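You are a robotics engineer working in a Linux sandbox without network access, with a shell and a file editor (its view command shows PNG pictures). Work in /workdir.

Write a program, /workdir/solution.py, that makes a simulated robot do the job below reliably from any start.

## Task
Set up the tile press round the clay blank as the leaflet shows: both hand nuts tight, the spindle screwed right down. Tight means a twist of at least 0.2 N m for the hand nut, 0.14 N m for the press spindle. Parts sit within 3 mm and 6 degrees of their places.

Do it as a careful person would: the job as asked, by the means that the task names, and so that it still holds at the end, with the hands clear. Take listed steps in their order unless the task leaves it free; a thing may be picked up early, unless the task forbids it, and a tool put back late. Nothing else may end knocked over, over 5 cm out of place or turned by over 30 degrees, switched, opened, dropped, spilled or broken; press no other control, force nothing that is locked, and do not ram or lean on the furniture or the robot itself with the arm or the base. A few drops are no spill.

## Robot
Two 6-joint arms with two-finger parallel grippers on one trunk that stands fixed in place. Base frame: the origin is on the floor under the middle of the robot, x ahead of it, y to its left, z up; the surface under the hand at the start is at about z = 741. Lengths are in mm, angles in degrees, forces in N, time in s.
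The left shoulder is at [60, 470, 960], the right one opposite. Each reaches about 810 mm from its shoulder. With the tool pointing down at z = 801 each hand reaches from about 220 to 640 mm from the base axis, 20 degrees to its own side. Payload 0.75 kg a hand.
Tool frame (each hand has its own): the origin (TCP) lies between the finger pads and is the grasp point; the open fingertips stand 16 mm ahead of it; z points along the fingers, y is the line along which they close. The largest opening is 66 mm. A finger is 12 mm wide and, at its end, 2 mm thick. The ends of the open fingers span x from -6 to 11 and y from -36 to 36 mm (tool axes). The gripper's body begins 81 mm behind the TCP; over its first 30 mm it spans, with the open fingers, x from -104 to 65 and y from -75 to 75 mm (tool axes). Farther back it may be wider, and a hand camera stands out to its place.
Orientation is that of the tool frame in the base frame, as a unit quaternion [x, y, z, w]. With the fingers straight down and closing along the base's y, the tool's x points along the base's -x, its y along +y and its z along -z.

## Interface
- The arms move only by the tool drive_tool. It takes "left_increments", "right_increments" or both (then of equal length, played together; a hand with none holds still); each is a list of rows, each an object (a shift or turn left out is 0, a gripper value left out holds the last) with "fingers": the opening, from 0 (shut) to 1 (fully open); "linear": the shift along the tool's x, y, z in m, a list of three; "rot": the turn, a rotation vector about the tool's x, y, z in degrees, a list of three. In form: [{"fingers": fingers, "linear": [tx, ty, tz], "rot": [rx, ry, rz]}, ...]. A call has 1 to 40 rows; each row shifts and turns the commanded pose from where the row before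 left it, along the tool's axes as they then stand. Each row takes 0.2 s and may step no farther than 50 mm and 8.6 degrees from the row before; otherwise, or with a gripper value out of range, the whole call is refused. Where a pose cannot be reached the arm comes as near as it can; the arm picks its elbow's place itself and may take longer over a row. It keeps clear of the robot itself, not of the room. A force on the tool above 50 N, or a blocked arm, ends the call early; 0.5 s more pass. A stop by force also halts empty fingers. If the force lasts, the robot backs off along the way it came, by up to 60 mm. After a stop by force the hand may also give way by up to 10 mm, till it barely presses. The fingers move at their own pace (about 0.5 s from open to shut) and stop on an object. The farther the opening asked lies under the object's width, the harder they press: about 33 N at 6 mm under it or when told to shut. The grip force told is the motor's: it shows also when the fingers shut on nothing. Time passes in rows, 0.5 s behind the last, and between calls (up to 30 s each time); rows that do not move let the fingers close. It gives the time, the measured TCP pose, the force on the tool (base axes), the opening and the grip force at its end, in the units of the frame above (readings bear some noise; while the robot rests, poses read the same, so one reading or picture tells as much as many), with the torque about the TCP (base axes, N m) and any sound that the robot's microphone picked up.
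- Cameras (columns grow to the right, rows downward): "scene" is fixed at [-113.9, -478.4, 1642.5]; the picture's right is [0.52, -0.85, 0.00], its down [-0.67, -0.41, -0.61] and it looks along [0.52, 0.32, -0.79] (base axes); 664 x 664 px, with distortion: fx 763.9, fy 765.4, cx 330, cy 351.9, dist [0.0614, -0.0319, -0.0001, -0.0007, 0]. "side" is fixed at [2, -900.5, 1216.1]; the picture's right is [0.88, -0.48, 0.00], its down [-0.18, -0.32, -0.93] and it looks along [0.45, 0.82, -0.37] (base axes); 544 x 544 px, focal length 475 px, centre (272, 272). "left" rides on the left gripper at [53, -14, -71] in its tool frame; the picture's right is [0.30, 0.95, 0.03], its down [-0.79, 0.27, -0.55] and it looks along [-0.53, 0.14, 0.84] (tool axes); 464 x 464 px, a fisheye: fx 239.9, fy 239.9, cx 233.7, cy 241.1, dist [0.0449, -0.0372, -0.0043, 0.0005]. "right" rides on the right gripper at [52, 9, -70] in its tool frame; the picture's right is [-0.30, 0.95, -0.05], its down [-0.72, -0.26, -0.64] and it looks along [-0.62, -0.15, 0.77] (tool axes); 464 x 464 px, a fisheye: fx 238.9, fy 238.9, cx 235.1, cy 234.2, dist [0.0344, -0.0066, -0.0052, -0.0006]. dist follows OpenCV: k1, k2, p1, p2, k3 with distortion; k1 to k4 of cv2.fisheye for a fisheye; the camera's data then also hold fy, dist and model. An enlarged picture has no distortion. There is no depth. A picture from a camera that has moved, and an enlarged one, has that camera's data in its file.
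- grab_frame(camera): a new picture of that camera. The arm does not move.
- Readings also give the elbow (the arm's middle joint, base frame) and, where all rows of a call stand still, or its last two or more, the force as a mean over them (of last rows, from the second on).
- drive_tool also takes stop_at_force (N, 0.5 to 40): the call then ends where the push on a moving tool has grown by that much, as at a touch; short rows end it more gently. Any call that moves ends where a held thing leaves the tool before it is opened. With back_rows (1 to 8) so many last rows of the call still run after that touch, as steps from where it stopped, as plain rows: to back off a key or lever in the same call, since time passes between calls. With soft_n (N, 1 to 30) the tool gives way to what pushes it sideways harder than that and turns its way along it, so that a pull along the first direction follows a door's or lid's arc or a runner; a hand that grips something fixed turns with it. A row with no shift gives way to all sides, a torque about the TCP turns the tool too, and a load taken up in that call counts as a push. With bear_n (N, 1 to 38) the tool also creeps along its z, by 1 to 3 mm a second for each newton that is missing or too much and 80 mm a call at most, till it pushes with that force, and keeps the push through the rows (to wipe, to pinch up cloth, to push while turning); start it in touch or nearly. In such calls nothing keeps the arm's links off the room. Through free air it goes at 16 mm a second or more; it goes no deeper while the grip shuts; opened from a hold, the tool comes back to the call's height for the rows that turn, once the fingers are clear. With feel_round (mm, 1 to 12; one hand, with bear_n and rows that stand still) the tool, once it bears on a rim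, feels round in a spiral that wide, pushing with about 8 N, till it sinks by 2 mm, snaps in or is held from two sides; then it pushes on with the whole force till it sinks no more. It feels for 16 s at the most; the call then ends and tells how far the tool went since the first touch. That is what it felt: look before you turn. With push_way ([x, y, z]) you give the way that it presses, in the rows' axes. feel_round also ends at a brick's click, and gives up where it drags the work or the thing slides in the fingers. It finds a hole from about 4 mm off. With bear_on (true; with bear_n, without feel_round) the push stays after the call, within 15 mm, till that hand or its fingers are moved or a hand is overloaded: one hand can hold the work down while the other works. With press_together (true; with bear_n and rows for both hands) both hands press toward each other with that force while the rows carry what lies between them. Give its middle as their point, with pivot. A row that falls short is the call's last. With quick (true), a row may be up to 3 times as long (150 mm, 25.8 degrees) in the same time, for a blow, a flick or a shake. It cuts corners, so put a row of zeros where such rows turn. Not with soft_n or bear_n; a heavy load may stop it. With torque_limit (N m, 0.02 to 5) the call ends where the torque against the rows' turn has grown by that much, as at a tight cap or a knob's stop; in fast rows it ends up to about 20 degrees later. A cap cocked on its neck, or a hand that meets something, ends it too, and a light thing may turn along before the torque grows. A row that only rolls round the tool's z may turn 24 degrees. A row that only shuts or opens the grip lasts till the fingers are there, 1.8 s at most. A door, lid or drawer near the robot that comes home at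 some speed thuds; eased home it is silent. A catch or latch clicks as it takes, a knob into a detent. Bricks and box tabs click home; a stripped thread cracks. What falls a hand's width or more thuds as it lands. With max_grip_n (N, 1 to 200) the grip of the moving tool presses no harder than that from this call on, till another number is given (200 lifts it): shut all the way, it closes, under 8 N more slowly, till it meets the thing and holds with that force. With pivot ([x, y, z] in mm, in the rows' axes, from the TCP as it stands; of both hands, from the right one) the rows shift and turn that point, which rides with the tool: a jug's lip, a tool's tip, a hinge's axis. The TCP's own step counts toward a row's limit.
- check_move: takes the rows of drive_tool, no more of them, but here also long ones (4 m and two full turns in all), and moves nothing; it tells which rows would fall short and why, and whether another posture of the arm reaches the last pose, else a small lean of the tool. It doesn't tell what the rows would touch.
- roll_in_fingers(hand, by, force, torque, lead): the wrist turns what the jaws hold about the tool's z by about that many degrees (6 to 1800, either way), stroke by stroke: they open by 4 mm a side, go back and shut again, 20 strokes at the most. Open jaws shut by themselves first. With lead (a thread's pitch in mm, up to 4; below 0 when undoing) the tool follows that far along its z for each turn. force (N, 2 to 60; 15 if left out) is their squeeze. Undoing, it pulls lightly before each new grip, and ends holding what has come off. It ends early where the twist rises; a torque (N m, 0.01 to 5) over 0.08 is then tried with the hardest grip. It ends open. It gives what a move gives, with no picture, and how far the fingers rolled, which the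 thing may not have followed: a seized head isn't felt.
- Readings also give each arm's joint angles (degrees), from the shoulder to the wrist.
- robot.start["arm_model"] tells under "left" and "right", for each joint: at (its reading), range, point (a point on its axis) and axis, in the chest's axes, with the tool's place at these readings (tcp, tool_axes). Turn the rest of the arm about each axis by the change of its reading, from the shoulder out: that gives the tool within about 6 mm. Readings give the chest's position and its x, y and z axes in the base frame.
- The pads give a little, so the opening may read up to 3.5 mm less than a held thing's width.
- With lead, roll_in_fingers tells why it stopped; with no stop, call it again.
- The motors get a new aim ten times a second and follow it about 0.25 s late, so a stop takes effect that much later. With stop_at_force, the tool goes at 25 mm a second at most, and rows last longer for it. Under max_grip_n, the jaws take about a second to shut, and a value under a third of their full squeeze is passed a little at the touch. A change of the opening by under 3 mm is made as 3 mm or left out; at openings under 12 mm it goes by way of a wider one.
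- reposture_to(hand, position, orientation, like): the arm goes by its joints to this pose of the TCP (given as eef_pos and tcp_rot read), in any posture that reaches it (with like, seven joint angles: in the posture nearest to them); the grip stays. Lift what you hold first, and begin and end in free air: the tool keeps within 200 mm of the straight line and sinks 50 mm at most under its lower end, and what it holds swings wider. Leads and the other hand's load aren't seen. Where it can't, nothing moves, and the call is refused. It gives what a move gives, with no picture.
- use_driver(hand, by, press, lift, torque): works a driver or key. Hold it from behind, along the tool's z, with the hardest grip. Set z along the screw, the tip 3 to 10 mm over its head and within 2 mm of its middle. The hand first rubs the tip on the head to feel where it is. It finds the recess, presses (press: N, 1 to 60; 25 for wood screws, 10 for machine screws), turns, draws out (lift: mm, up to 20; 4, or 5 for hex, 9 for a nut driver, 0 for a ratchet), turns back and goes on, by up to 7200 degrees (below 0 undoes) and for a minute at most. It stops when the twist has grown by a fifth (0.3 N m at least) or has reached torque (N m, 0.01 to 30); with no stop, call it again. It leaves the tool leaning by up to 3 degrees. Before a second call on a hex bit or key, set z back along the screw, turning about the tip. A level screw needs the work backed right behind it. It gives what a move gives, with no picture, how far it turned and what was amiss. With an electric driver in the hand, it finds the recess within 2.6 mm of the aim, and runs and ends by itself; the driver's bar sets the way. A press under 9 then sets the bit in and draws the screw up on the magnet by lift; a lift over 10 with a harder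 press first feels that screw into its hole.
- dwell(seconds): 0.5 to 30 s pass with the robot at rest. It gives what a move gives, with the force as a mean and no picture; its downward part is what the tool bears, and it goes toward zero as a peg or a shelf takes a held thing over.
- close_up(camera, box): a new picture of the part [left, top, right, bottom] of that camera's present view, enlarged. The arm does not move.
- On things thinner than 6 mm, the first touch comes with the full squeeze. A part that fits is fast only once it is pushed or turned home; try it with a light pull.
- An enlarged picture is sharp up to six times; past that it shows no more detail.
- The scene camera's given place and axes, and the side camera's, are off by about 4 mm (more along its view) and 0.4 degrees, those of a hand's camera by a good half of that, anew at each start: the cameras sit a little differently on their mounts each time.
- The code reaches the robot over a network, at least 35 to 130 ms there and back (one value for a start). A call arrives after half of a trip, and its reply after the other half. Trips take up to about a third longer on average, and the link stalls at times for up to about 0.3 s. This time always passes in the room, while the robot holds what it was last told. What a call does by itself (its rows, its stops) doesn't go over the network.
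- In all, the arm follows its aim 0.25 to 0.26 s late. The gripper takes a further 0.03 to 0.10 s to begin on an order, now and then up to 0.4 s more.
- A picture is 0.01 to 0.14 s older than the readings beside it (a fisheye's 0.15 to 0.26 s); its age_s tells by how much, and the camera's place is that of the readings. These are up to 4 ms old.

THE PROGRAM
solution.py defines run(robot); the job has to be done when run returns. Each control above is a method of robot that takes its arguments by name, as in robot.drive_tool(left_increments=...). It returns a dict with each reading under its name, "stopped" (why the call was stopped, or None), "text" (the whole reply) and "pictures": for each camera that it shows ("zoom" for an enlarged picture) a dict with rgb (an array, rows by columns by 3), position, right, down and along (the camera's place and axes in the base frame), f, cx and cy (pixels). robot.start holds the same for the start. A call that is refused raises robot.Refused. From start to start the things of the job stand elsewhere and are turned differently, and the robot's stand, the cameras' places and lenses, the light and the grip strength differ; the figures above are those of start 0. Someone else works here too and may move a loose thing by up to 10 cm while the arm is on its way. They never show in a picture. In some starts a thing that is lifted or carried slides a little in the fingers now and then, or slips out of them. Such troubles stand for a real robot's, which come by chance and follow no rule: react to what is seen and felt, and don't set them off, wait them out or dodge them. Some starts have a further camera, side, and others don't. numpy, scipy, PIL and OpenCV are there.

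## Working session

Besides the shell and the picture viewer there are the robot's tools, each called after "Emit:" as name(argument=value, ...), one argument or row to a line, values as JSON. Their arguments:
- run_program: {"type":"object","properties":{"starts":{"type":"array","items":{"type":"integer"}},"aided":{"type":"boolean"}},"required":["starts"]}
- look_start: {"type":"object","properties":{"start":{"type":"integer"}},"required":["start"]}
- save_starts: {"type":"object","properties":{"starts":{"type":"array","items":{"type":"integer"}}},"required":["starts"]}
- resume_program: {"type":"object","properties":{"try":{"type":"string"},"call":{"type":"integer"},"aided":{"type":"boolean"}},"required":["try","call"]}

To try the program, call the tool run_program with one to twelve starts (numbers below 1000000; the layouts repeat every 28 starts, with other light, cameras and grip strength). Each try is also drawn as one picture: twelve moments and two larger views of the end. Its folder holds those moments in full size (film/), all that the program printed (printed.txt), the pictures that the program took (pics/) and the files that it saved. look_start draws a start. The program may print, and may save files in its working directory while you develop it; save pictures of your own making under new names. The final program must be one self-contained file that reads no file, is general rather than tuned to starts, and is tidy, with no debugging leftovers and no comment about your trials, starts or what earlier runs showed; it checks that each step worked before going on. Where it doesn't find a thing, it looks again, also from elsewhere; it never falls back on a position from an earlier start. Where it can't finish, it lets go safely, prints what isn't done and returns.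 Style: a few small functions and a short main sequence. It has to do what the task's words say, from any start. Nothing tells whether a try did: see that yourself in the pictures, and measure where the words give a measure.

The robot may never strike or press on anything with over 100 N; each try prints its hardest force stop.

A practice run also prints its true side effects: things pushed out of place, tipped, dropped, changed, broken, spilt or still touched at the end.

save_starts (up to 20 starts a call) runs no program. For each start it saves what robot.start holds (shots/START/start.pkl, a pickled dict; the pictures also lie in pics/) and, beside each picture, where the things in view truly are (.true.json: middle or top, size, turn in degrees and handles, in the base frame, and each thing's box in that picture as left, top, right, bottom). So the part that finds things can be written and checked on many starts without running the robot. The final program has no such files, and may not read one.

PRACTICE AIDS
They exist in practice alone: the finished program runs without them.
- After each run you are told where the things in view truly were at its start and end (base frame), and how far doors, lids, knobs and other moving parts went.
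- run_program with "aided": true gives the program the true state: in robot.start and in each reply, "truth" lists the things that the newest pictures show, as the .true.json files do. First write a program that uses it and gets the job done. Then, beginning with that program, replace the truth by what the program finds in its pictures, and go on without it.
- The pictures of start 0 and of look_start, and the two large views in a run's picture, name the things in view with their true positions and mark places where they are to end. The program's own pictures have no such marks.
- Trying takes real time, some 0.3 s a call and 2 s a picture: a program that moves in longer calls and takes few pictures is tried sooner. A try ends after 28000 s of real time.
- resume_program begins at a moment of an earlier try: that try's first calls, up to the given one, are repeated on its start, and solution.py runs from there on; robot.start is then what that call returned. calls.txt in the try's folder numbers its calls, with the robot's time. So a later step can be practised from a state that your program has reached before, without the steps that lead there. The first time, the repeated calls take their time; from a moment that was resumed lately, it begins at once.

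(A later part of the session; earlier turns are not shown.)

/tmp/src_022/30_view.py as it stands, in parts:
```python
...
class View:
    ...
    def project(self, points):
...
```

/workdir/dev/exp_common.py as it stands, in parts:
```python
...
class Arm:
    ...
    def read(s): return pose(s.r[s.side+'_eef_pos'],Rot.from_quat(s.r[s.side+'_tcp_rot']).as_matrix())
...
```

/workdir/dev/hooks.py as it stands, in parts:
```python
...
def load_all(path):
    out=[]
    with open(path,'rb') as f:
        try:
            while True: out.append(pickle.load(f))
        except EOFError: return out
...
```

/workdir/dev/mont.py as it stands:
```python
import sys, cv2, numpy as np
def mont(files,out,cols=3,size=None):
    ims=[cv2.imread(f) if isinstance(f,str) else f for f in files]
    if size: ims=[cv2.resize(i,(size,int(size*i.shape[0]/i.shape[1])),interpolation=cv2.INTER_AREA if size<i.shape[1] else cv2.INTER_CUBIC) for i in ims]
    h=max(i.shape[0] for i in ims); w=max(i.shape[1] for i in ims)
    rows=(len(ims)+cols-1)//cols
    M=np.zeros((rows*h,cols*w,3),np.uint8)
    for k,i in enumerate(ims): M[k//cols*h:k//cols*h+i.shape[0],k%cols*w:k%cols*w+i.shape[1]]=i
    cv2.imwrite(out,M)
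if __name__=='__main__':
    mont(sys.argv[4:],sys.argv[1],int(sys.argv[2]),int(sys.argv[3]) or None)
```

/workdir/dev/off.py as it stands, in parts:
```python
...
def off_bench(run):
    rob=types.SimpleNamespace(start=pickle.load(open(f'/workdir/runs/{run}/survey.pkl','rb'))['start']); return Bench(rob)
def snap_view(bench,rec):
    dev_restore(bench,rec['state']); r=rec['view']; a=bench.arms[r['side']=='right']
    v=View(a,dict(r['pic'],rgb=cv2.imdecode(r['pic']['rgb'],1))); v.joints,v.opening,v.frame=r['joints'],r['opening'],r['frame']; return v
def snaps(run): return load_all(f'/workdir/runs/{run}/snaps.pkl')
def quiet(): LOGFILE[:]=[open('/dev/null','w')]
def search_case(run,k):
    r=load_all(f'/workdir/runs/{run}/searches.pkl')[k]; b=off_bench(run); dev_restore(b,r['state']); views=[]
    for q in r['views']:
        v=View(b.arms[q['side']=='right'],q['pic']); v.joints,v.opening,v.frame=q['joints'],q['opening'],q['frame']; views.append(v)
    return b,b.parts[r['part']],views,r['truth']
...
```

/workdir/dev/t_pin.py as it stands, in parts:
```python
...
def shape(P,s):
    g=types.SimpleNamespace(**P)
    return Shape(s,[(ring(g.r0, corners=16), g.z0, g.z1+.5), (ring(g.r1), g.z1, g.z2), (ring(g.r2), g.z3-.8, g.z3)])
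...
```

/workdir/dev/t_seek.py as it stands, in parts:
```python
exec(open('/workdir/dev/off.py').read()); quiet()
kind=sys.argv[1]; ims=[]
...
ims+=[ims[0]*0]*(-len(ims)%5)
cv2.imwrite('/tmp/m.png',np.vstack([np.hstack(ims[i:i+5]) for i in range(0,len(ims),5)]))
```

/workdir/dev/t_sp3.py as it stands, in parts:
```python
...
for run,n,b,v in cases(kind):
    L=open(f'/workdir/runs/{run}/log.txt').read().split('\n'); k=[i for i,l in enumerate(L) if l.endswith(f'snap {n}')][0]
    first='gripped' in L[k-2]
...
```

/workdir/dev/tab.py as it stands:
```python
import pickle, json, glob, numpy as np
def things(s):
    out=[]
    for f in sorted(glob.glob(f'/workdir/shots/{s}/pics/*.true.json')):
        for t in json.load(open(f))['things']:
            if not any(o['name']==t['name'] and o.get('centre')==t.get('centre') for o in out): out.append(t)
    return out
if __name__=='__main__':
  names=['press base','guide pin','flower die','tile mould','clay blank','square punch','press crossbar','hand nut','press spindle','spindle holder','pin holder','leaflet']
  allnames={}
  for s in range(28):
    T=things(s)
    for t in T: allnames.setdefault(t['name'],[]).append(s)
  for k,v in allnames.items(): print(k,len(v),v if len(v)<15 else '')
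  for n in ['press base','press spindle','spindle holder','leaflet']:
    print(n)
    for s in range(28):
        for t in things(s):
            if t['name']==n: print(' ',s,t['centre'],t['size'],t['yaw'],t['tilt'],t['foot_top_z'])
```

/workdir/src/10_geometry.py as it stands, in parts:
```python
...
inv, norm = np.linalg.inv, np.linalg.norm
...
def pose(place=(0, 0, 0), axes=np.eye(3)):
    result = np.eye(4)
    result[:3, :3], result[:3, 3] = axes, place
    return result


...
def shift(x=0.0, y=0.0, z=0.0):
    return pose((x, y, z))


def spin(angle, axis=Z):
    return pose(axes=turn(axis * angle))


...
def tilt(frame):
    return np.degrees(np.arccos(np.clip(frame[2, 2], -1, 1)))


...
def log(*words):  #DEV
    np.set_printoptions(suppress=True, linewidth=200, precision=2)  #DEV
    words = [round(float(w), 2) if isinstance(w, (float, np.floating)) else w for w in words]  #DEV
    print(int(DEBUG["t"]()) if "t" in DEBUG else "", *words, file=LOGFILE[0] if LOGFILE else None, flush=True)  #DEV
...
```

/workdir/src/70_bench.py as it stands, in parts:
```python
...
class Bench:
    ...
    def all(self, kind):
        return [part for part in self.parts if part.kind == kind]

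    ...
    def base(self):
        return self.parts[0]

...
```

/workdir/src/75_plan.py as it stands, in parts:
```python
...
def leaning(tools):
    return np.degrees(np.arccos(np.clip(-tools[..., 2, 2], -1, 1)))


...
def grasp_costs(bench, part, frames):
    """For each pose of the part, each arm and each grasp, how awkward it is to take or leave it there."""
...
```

```bash
cd /workdir; for s in 3 16 5; do echo "=== $s"; sed -n '/DROPPED/,$p' runs/028_start$s/log.txt | grep -v "snap\|spindle\|File\|\^" | cut -c1-170 | head -$([ $s = 16 ] && echo 10 || echo 62); done
```

```text
=== 3
247 DROPPED pin 6 13
247 TROUBLE TEST DROP pin
247    TRUTH guide pin [291.0, 85.0, 762.0] -90.0 0 [740.0, 784.0] {}
247    TRUTH guide pin [373.0, -111.0, 739.0] -19.0 90 [735.0, 743.0] {}
260 search pin 170 [90.02  0.64  0.01  0.16  0.23  0.12]
260 plan pin 3.7 now 2.04 direct 3.7 arm 0 goal [ 418.45 -162.65  742.24] lean 40.02 50.08 w 7.62
275 locate pin 0.53 [-0.49 -0.61 -0.85 -0.    0.   -0.32]
277    lower [-5.47 -1.1  -1.37  0.09  0.1  -0.4 ]
278    lower [ 1.39 -0.29  0.51  0.06 -0.22  0.14]
279 locate pin 0.5 [-1.01 -0.64 -0.13 -0.01  0.   -1.74]
281    lower [-1.49  0.17 -3.2   0.03  0.02  0.  ]
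282    lower [-1.55  0.96 -3.19 -0.12 -0.22  0.01]
284    lower [-1.4   0.39 -3.13  0.08 -0.12 -0.13]
285    lower [-1.14  0.22 -3.05  0.19 -0.09 -0.22]
287    lower [-1.4   0.33 -3.09  0.38 -0.04  0.01]
288    lower [-0.68 -0.13 -3.12  0.54  0.03 -0.21]
289 locate pin 0.44 [ 1.05  0.18  0.41 -0.01  0.    0.56]
289 pick pin off [ 0.02  0.08 -2.59  0.54  0.04  0.35]
292 gripped 6.0 7.62 32.8
301 hold pin 0.35 [ 0.37  0.22  0.01 -0.09  0.03  0.15] 0.55 [ 2.61 -0.07 -1.01 -0.38 -3.16  0.51]
301 locate base 0.71 [ 0.27  0.28  0.95 -0.2  -0.06 -0.1 ]
303    lower [-0.8  -0.4   2.55 -0.17 -0.05  0.08]
305    lower [-1.27  0.82 -0.63  0.35  0.1  -0.  ]
307    lower [ 0.02  0.19 -0.92  0.22  0.16  0.05]
307 lined 12.19 [ 0.14  0.29 19.11  0.27 -0.01 -0.05] [-2.4  5.7  2. ]
310 felt {'seconds': np.float64(2.5376604160000005)} [ 0.2   1.94 -1.15  0.55  0.34 -0.22] [-5.3 11.1  7.4] 
311 locate base 0.7 [ 0.43 -0.25  0.14 -0.06  0.25 -0.52]
311 seen [ 0.52  1.16 -1.14  0.67  0.58  0.3 ]
316 locate base 0.62 [ 0.09 -0.09  0.23 -0.06 -0.15  0.17]
316 mounted pin 0.36 [ 0.12  0.13 -0.5   0.64 -0.22  0.13]
316 MARK step 1 pin
316 plan pin 0.37 now 0.22 direct 0.37 arm 1 goal [ 362.94 -208.14  743.43] lean 15.0 14.87 w 7.62
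333 locate pin 0.77 [-0.07  0.39  0.26  0.06  0.07 -0.14]
335    lower [-3.61  1.41  1.34  0.24 -0.21  0.32]
336    lower [-0.75 -1.9   0.63 -0.24  0.08 -0.08]
337 locate pin 0.78 [-0.14  0.02 -0.34 -0.08 -0.   -0.02]
339    lower [-0.83 -2.45 -3.21 -0.37  0.21  0.11]
341    lower [-0.16 -1.66 -0.61  0.03  0.06 -0.35]
342    lower [ 0.57 -0.06  0.56 -0.36 -0.03  0.12]
344 locate pin 0.73 [-0.05 -0.18 -0.2  -0.03 -0.08 -0.05]
344 pick pin off [ 0.77  0.5   0.97 -0.28 -0.07  0.14]
345 gripped 6.3 7.62 32.6
353 DROPPED pin 20 23
353 TROUBLE TEST DROP pin
353    TRUTH guide pin [361.0, -233.0, 760.0] 132.0 90 [756.0, 764.0] {}
353    TRUTH guide pin [417.0, -165.0, 765.0] -158.0 180 [743.0, 787.0] {}
370 search pin 170 [90.01  0.96  0.07  0.04  0.29  0.12]
370 plan pin 1000.16 now 1000.0 direct 1000.16 arm 1 goal [ 362.94 -208.14  743.43] lean 77.05 14.87 w 7.62
370 TROUBLE no hand can bring the pin to its place
370    TRUTH guide pin [361.0, -233.0, 760.0] 132.0 90 [756.0, 764.0] {}
370    TRUTH guide pin [417.0, -165.0, 765.0] -158.0 180 [743.0, 787.0] {}
387 search pin 170 [90.    1.05  0.07  0.03  0.29  0.11]
387 plan pin 1000.16 now 1000.0 direct 1000.16 arm 1 goal [ 362.94 -208.14  743.43] lean 77.05 14.87 w 7.62
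387 TROUBLE no hand can bring the pin to its place
387    TRUTH guide pin [361.0, -233.0, 760.0] 132.0 90 [756.0, 764.0] {}
387    TRUTH guide pin [417.0, -165.0, 765.0] -158.0 180 [743.0, 787.0] {}
404 search pin 170 [90.01  1.01  0.07  0.04  0.29  0.14]
404 plan pin 1000.16 now 1000.0 direct 1000.16 arm 1 goal [ 362.94 -208.14  743.43] lean 77.06 14.87 w 7.62
404 TROUBLE no hand can bring the pin to its place
404    TRUTH guide pin [361.0, -233.0, 760.0] 132.0 90 [756.0, 764.0] {}
404    TRUTH guide pin [417.0, -165.0, 765.0] -158.0 180 [743.0, 787.0] {}
421 search pin 170 [90.01  1.02  0.07  0.03  0.29  0.14]
=== 16
253 DROPPED pin 3 17
253 TROUBLE TEST DROP pin
253    TRUTH guide pin [396.0, 24.0, 765.0] -57.0 0 [743.0, 788.0] {}
253    TRUTH guide pin [389.0, -23.0, 780.0] 176.0 0 [757.0, 802.0] {}
267 search pin 170 [90.02  0.19  0.07  0.19  0.2   0.2 ]
346 search pin 2000 [89.4   0.11  0.07  0.17  0.2   0.2 ]
346 GIVEN UP Traceback (most recent call last):
    persist(assemble, bench, next(part for part in bench.all(kind) if part.place is None), *seat)
    bench.search(thing)
    raise Lost(f"the {part.kind} is nowhere to be seen")
=== 5
225 DROPPED pin 7 27
225 TROUBLE TEST DROP pin
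225    TRUTH guide pin [280.0, 278.0, 758.0] -81.0 0 [736.0, 780.0] {}
225    TRUTH guide pin [347.0, 188.0, 735.0] -129.0 90 [730.0, 739.0] {}
239 search pin 170 [90.01  0.39  0.09  0.24  0.27  0.1 ]
308 search pin 2000 [90.02  0.59  0.09  0.29  0.27  0.15]
308 plan pin 6.28 now 1.4 direct 1000.03 arm 0 via [380.68 270.68 731.61] lean 0.02 0.0 w 7.71
330 locate pin 0.52 [-0.64  3.14 -0.85  0.    0.01  4.78]
332    lower [-0.42 -0.06  0.54 -0.12 -0.03  0.25]
333 locate pin 0.43 [-0.58 -0.33  0.57 -0.   -0.   -0.7 ]
334    lower [ 1.4  -1.23  0.7  -0.09 -0.07 -0.05]
336    lower [-0.14  0.01 -0.85  0.05  0.01 -0.16]
337 locate pin 0.37 [ 0.81 -0.06 -1.68 -0.   -0.   -0.3 ]
337 pick pin off [-0.14 -0.   -0.86  0.09  0.12 -0.16]
340 gripped 6.2 7.71 32.4
346 hold pin 0.41 [ 0.27  0.4  -0.03 -0.03 -0.04  0.55] 0.41 [ 0.27  0.4  -0.03 -0.03 -0.04  0.55]
348    lower [-0.71 -0.81 -0.98  0.22 -0.05 -0.1 ]
354 locate pin 0.36 [-0.32 -0.14 -0.27 -0.    0.    0.41]
354 TROUBLE the pin did not stay where it was laid
354    TRUTH guide pin [280.0, 278.0, 758.0] -81.0 0 [736.0, 780.0] {}
354    TRUTH guide pin [369.0, 251.0, 734.0] -45.0 90 [730.0, 739.0] {}
370 search pin 170 [90.    0.63  0.09  0.95  0.27  0.07]
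370 plan pin 0.06 now 0.03 direct 0.06 arm 0 goal [458.55 136.24 735.4 ] lean 9.91 10.2 w 7.71
377 locate pin 0.55 [ 0.35 -0.47  0.15 -0.   -0.09  0.16]
379    lower [ 0.09  0.42 -0.45  0.18  0.12  0.36]
380 locate pin 0.56 [0.13 0.5  0.18 0.02 0.05 0.11]
382    lower [-0.97 -0.55 -0.28  0.11  0.05 -0.18]
383 locate pin 0.52 [-0.24  0.43 -0.27 -0.01  0.06 -0.17]
383 pick pin off [-1.19 -0.17 -0.45  0.1   0.11 -0.35]
384 gripped 0.0 7.71 24.1
384 TROUBLE the fingers did not get hold of the pin
384    TRUTH guide pin [280.0, 278.0, 758.0] -81.0 0 [736.0, 780.0] {}
384    TRUTH guide pin [369.0, 251.0, 734.0] -45.0 90 [730.0, 739.0] {}
400 search pin holder 170 [0.02 0.72]
400 plan pin 0.06 now 0.03 direct 0.06 arm 0 goal [458.55 136.24 735.4 ] lean 10.0 10.2 w 7.71
406 locate pin 0.55 [-1.18  0.05  0.08 -0.07  0.05  0.17]
408    lower [-0.16  0.63 -0.76 -0.13 -0.11  0.25]
409 locate pin 0.54 [-0.5  -0.01  0.53 -0.   -0.06 -0.12]
411    lower [-0.18  0.63 -0.63 -0.03 -0.01  0.23]
412 locate pin 0.53 [-0.02  0.27 -0.22  0.03 -0.03 -0.1 ]
412 pick pin off [ 0.05  0.38 -0.36  0.02 -0.04  0.03]
413 gripped 0.0 7.71 26.3
413 TROUBLE the fingers did not get hold of the pin
413    TRUTH guide pin [280.0, 278.0, 758.0] -81.0 0 [736.0, 780.0] {}
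413    TRUTH guide pin [369.0, 251.0, 734.0] -45.0 90 [730.0, 739.0] {}
429 search pin holder 170 [0.01 0.68 0.66 0.17]
429 plan pin 0.06 now 0.03 direct 0.06 arm 0 goal [458.55 136.24 735.4 ] lean 9.99 10.2 w 7.71
436 locate pin 0.55 [-0.91 -0.06  0.05 -0.06  0.06 -0.16]
438    lower [-0.15 -0.09  0.22  0.06  0.09  0.02]
439 locate pin 0.56 [-0.29 -0.04  0.42  0.01 -0.03 -0.15]
441    lower [-0.29  0.22 -0.26  0.14 -0.03 -0.05]
442 locate pin 0.55 [-0.05  0.36 -0.13  0.01  0.01 -0.17]
442 pick pin off [-0.38  0.53 -0.28  0.14 -0.02 -0.22]
443 gripped 0.0 7.71 26.2
443 TROUBLE the fingers did not get hold of the pin
443    TRUTH guide pin [280.0, 278.0, 758.0] -81.0 0 [736.0, 780.0] {}
443    TRUTH guide pin [369.0, 251.0, 734.0] -45.0 90 [730.0, 739.0] {}
460 search pin holder 170 [0.01 0.68 0.37 0.18]
460 plan pin 0.06 now 0.03 direct 0.06 arm 0 goal [458.55 136.24 735.4 ] lean 9.99 10.2 w 7.71
469 locate pin 0.52 [-0.07  0.99  1.06 -0.01 -0.08  0.08]
471    lower [-1.58  1.15 -1.13  0.49  0.16  0.26]
472 locate pin 0.55 [ 0.01  0.1   0.25 -0.07 -0.02 -0.07]
```

```bash
cd /workdir && cat > /tmp/q.py <<'E'
exec(open('/workdir/dev/off.py').read()); quiet()
ims=[]
for s in (3,5,6,27,14):
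    run=f'028_start{s}'; b=off_bench(run)
    for r in snaps(run):
        if r['tag']=='locate pin':
            v=snap_view(b,r); P=[p for p in b.all('pin') if tilt(p.frame)>30]
            if P:
                c=v.project(P[0].middle)[0].astype(int); im=cv2.imread(f'/workdir/runs/{run}/s{r["n"]:03d}.jpg')
                im=cv2.resize(np.pad(im,((70,70),(70,70),(0,0)))[c[1]:c[1]+140,c[0]:c[0]+140],(260,260),interpolation=cv2.INTER_CUBIC)
                L=open(f'/workdir/runs/{run}/log.txt').read().split('\n'); sc=[L[i-1].split()[3] for i,l in enumerate(L) if l.endswith(f'snap {r["n"]}')][0]
                cv2.putText(im,f'{s} #{r["n"]} {sc}',(3,16),0,.55,(0,255,255),1); ims.append(im)
print(len(ims)); ims=ims[:35]; ims+=[ims[0]*0]*(-len(ims)%7)
cv2.imwrite('/tmp/m.png',np.vstack([np.hstack(ims[i:i+7]) for i in range(0,len(ims),7)]))
S=load_all('/workdir/runs/028_start3/searches.pkl'); b,p,views,_=search_case('028_start3',len(S)-1)
print(inv(b.base.frame)@p.frame, b.base.frame[2,3]-b.table)
for f in (p.frame,p.frame@pose(2*p.shape.middle)@spin(180,Y)):
  for dz in (0,1,2,4):
    c=grasp_costs(b,p,[shift(z=dz)@f])[0]; print(dz,c.min(1),leaning(f@p.known_grasps[0][c.min(0).argmin()]))
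E
python3 /tmp/q.py; grep -h "TROUBLE\|DROPPED\|plan \|search" runs/028_start{6,27,14}/log.txt | cut -c1-150
```

```text
23
[[-0.    0.07 -1.   71.  ]
 [-0.01 -1.   -0.07 19.06]
 [-1.    0.01  0.   23.37]
 [ 0.    0.    0.    1.  ]] 1.5652720937530376
0 [1000. 1000.] 59.999749610885225
1 [1000. 1000.] 59.999749610885225
2 [1000.      0.26] 30.375641206749645
4 [1000.      0.26] 30.375641206749645
0 [1000. 1000.] 120.00025038911477
1 [1000. 1000.] 120.00025038911477
2 [1000. 1000.] 120.00025038911477
4 [1000. 1000.] 120.00025038911477
146 search base 170 [0.06 0.72 0.11 0.72 0.11 0.72]
191 search base 170 [0.24 0.77 0.33 0.77 0.33 0.77]
191 plan pin 0.06 now 0.03 direct 0.06 arm 0 goal [387.64  98.53 743.38] lean 9.93 10.06 w 7.4
215 DROPPED pin 10 11
215 TROUBLE TEST DROP pin
228 search pin 170 [90.    0.17  0.19  0.2   0.24  0.79]
228 plan pin 0.05 now 0.03 direct 0.05 arm 0 goal [440.5  144.07 743.53] lean 9.85 10.01 w 7.4
252 DROPPED pin 8 32
252 TROUBLE TEST DROP pin
265 search pin 170 [90.    0.57  0.31  0.25  0.16  0.05]
265 plan pin 1.81 now 0.9 direct 1.81 arm 0 goal [440.5  144.07 743.53] lean 40.0 50.14 w 7.4
275 TROUBLE the pin is not where it was
290 search pin 170 [90.    0.57  0.31  0.56  0.16  0.06]
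290 plan pin 1.89 now 0.98 direct 1.89 arm 0 goal [440.5  144.07 743.53] lean 40.0 50.14 w 7.4
301 TROUBLE the pin is not where it was
315 search pin 170 [90.    0.69  0.31  0.55  0.16  0.06]
315 plan pin 1.9 now 0.98 direct 1.9 arm 0 goal [440.5  144.07 743.53] lean 40.0 50.14 w 7.4
325 TROUBLE the pin is not where it was
340 search pin 170 [90.    0.63  0.31  0.58  0.16  0.06]
340 plan pin 1.44 now 0.44 direct 1.44 arm 0 goal [440.5  144.07 743.53] lean 35.0 55.14 w 7.4
380 plan die 0.16 now 0.15 direct 0.16 arm 0 goal [413.57 122.14 755.53] lean 5.07 4.95 w 51.77
417 plan mould 0.0 now 0.0 direct 0.0 arm 0 goal [414.04 121.28 765.5 ] lean 0.09 0.19 w 51.77
453 plan clay 0.17 now 0.11 direct 0.17 arm 0 goal [415.84 122.77 781.15] lean 14.98 14.71 w 39.76
490 plan punch 1.92 now 0.75 direct 1.92 arm 1 goal [415.65 122.86 778.97] lean 40.05 39.73 w 20.34
518 DROPPED punch 4 14
518 TROUBLE TEST DROP punch
533 search punch 170 [  0.07   0.77  35.     0.4  123.01   0.51   0.29   0.31]
533 plan punch 1.78 now 0.58 direct 1.94 arm 1 via [260.   -60.   736.34] lean 30.03 30.0 w 20.34
571 plan punch 0.26 now 0.24 direct 0.26 arm 0 goal [415.65 122.86 778.97] lean 10.04 9.73 w 20.34
614 plan crossbar 0.37 now 0.31 direct 0.37 arm 0 goal [415.5  122.44 825.61] lean 15.04 14.97 w 29.59
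651 plan nut 0.39 now 0.33 direct 0.39 arm 0 goal [363.93  77.25 847.59] lean 15.0 14.67 w 25.61
671 DROPPED nut 6 9
671 TROUBLE TEST DROP nut
683 search nut 170 [  0.01   0.76  90.03   0.47 180.     0.     0.5    0.09]
683 plan nut 0.26 now 0.26 direct 0.26 arm 0 goal [363.93  77.25 847.59] lean 0.01 0.5 w 25.61
809 plan nut 1.02 now 0.11 direct 4.32 arm 1 via [305.    15.   736.34] lean 20.0 20.0 w 25.61
846 plan nut 0.04 now 0.03 direct 0.04 arm 0 goal [466.71 166.55 847.19] lean 5.01 4.74 w 25.61
872 DROPPED nut 4 13
872 TROUBLE TEST DROP nut
885 search nut 170 [  0.02   0.71  90.02   0.43 180.     0.     0.28   0.14]
885 plan nut 0.04 now 0.03 direct 0.04 arm 0 goal [466.71 166.55 847.19] lean 5.02 4.74 w 25.61
1000 plan spindle 2.21 now 0.0 direct 3.3 arm 1 via [ 299.04 -138.73  740.24] lean 1.7 2.0 w 44.38
1038 plan spindle 1.51 now 1.04 direct 1.51 arm 0 goal [413.11 122.83 814.44] lean 52.11 24.76 w 44.38
72 plan pin 0.05 now 0.03 direct 0.05 arm 0 goal [466.28 174.18 756.4 ] lean 9.94 9.91 w 7.72
124 DROPPED pin 4 11
124 TROUBLE TEST DROP pin
136 search pin 170 [90.02  0.17  0.15  0.62  0.11  0.09]
136 plan pin 0.05 now 0.03 direct 0.05 arm 0 goal [466.28 174.18 756.4 ] lean 9.85 9.91 w 7.72
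172 plan pin 0.05 now 0.03 direct 0.05 arm 0 goal [494.33 242.47 756.91] lean 9.74 10.05 w 7.72
193 DROPPED pin 26 32
193 TROUBLE TEST DROP pin
207 search pin 170 [90.    0.52  0.19  0.27  0.05  0.29]
207 plan pin 1.32 now 0.71 direct 1.32 arm 0 goal [494.33 242.47 756.91] lean 45.0 45.02 w 7.72
250 plan die 0.0 now 0.0 direct 0.0 arm 0 goal [479.9  208.12 769.08] lean 0.06 0.27 w 54.03
284 plan mould 1.62 now 0.56 direct 1000.0 arm 0 via [380.   285.   748.41] lean 14.99 15.0 w 26.05
315 plan mould 0.0 now 0.0 direct 0.0 arm 0 goal [480.23 206.81 778.96] lean 0.15 0.31 w 54.03
350 plan clay 0.0 now 0.0 direct 0.0 arm 0 goal [479.93 206.92 795.48] lean 0.09 0.3 w 41.49
380 plan punch 0.84 now 0.57 direct 0.84 arm 0 goal [479.84 206.82 793.34] lean 25.02 24.8 w 21.23
397 DROPPED punch 4 13
397 TROUBLE TEST DROP punch
414 search punch 170 [  0.04   0.79  34.98   0.39 123.03   0.46   0.29   0.28]
414 plan punch 0.5 now 0.39 direct 0.5 arm 0 goal [479.84 206.82 793.34] lean 20.03 19.86 w 21.23
451 plan crossbar 0.27 now 0.24 direct 0.27 arm 0 goal [479.75 207.23 842.5 ] lean 10.0 9.74 w 30.87
487 plan nut 0.81 now 0.01 direct 2.08 arm 1 via [335.   -15.   748.41] lean 5.01 5.0 w 26.72
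521 plan nut 0.11 now 0.08 direct 0.11 arm 0 goal [453.01 141.07 864.2 ] lean 9.97 9.69 w 26.72
547 DROPPED nut 3 10
547 TROUBLE TEST DROP nut
559 search nut 170 [  0.02   0.8   90.05   0.42 180.     0.     0.31   0.1 ]
559 plan nut 0.09 now 0.07 direct 0.09 arm 0 goal [453.01 141.07 864.2 ] lean 10.01 9.69 w 26.72
713 plan nut 0.19 now 0.13 direct 0.19 arm 0 goal [509.58 273.37 864.04] lean 15.04 14.83 w 26.72
735 DROPPED nut 23 28
735 TROUBLE TEST DROP nut
749 search nut 170 [  0.     0.36  90.     0.39 180.     0.     0.17   0.25  89.99   0.36 180.     0.     0.21   0.12]
821 search nut 2000 [  0.01   0.33  89.94   0.54 179.98   0.8    0.21   0.13]
821 plan nut 3.8 now 0.14 direct 1000.0 arm 0 via [470.   420.   763.85] lean 4.99 5.0 w 26.72
861 plan nut 3.1 now 0.34 direct 1000.0 arm 0 via [380.   397.28 761.78] lean 34.93 55.0 w 26.72
888 plan nut 1.14 now 0.45 direct 1.14 arm 0 goal [509.58 273.37 864.04] lean 40.05 49.97 w 26.72
910 TROUBLE the press is not where it was
946 search base 170 [0.26 0.34 0.13 0.77 0.46 0.62]
957 search nut 170 [  0.03   0.81  90.03   0.42 180.     0.     0.21   0.06]
957 plan nut 0.02 now 0.02 direct 0.02 arm 0 goal [508.12 274.78 864.26] lean 0.03 0.13 w 26.72
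1127 plan spindle 1.98 now 0.06 direct 1000.31 arm 1 via [441.56 -63.22 752.48] lean 14.6 14.53 w 46.31
1163 TROUBLE the spindle did not stay where it was laid
1176 search spindle 170 [73.   0.6 73.   0. ]
1176 plan spindle 1.37 now 0.9 direct 1.37 arm 0 goal [477.8  209.66 831.13] lean 56.58 24.75 w 46.31
1208 TROUBLE the spindle has been moved
1235 search spindle 170 [73.08  0.6  73.    0.  ]
1235 plan spindle 1.38 now 0.91 direct 1.38 arm 0 goal [477.8  209.66 831.13] lean 52.12 24.75 w 46.31
144 search base 170 [0.24 0.69 0.32 0.69 0.32 0.69]
144 plan pin 0.15 now 0.06 direct 0.15 arm 1 goal [393.7    3.86 746.96] lean 14.98 15.18 w 7.93
164 DROPPED pin 3 10
164 TROUBLE TEST DROP pin
183 search pin 170 [90.    0.2   0.14  0.42  0.24  0.06]
256 search pin 2000 [89.95  0.27  0.14  0.61  0.24  0.07]
256 plan pin 0.15 now 0.06 direct 0.15 arm 1 goal [393.7    3.86 746.96] lean 14.91 15.18 w 7.93
301 plan pin 0.38 now 0.11 direct 0.38 arm 0 goal [367.4  -67.24 747.24] lean 19.84 20.01 w 7.93
332 DROPPED pin 18 19
332 TROUBLE TEST DROP pin
354 search pin 170 [89.99  0.88  0.26  0.25  0.03  0.11]
354 plan pin 5.03 now 0.15 direct 1000.04 arm 0 via [285.25 138.59 742.44] lean 0.01 0.0 w 7.93
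397 plan pin 1.38 now 0.34 direct 1.38 arm 0 goal [367.4  -67.24 747.24] lean 35.01 55.03 w 7.93
438 plan die 1.09 now 0.05 direct 1.09 arm 0 goal [380.03 -31.17 760.37] lean 9.88 9.87 w 55.54
478 plan mould 2.21 now 0.73 direct 1000.09 arm 0 via [515.   165.   738.52] lean 15.06 15.0 w 26.78
509 plan mould 0.42 now 0.06 direct 0.42 arm 0 goal [380.56 -35.28 769.35] lean 15.02 15.24 w 55.54
552 plan clay 0.37 now 0.11 direct 0.37 arm 0 goal [380.17 -37.74 787.4 ] lean 19.96 19.63 w 42.64
584 plan punch 0.0 now 0.0 direct 0.0 arm 1 goal [380.18 -37.41 784.57] lean 0.17 0.39 w 21.82
617 DROPPED punch 27 28
617 TROUBLE TEST DROP punch
632 search punch 170 [  0.     0.    35.     0.   123.     0.     0.84   0.61   0.99   0.62 132.18   0.43   0.39   0.54]
632 plan crossbar 0.62 now 0.43 direct 0.62 arm 1 goal [380.79 -37.41 834.75] lean 10.02 10.31 w 31.74
676 plan nut 0.31 now 0.11 direct 0.31 arm 1 goal [404.86  34.77 857.36] lean 19.98 19.88 w 27.47
694 DROPPED nut 8 24
694 TROUBLE TEST DROP nut
706 search nut 170 [  0.     0.    90.     0.   180.     0.     1.06   0.29 109.7    0.38 180.     0.     0.21   0.1 ]
786 search nut 2000 [  0.     0.24  90.07   0.63 179.94   0.82   0.21   0.1 ]
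786 plan nut 3.65 now 0.66 direct 1000.03 arm 1 via [ 437.95 -202.66  752.27] lean 44.94 45.0 w 27.47
828 plan nut 1.65 now 0.66 direct 1.65 arm 1 goal [404.86  34.77 857.36] lean 30.05 59.79 w 27.47
966 plan nut 0.42 now 0.36 direct 0.42 arm 1 goal [ 356.87 -107.24  857.25] lean 15.02 14.79 w 27.47
992 DROPPED nut 4 12
992 TROUBLE TEST DROP nut
1009 search nut 170 [  0.02   0.75  90.01   0.41 180.     0.     0.21   0.2 ]
1009 plan nut 0.05 now 0.03 direct 0.05 arm 1 goal [ 356.87 -107.24  857.25] lean 9.99 9.79 w 27.47
1155 plan spindle 1.59 now 1.12 direct 1.59 arm 1 goal [380.48 -35.98 823.06] lean 52.2 24.71 w 47.6
1182 TROUBLE the right arm was stopped: stopped in row 1 (right hand): the held thing left the tool; the commanded pose is now the measured one
1198 search spindle 170 [73.19  0.66 76.08  0.58  0.29  0.  ]
1198 plan spindle 1.33 now 0.86 direct 1.33 arm 1 goal [380.48 -35.98 823.06] lean 52.23 24.71 w 47.6
```

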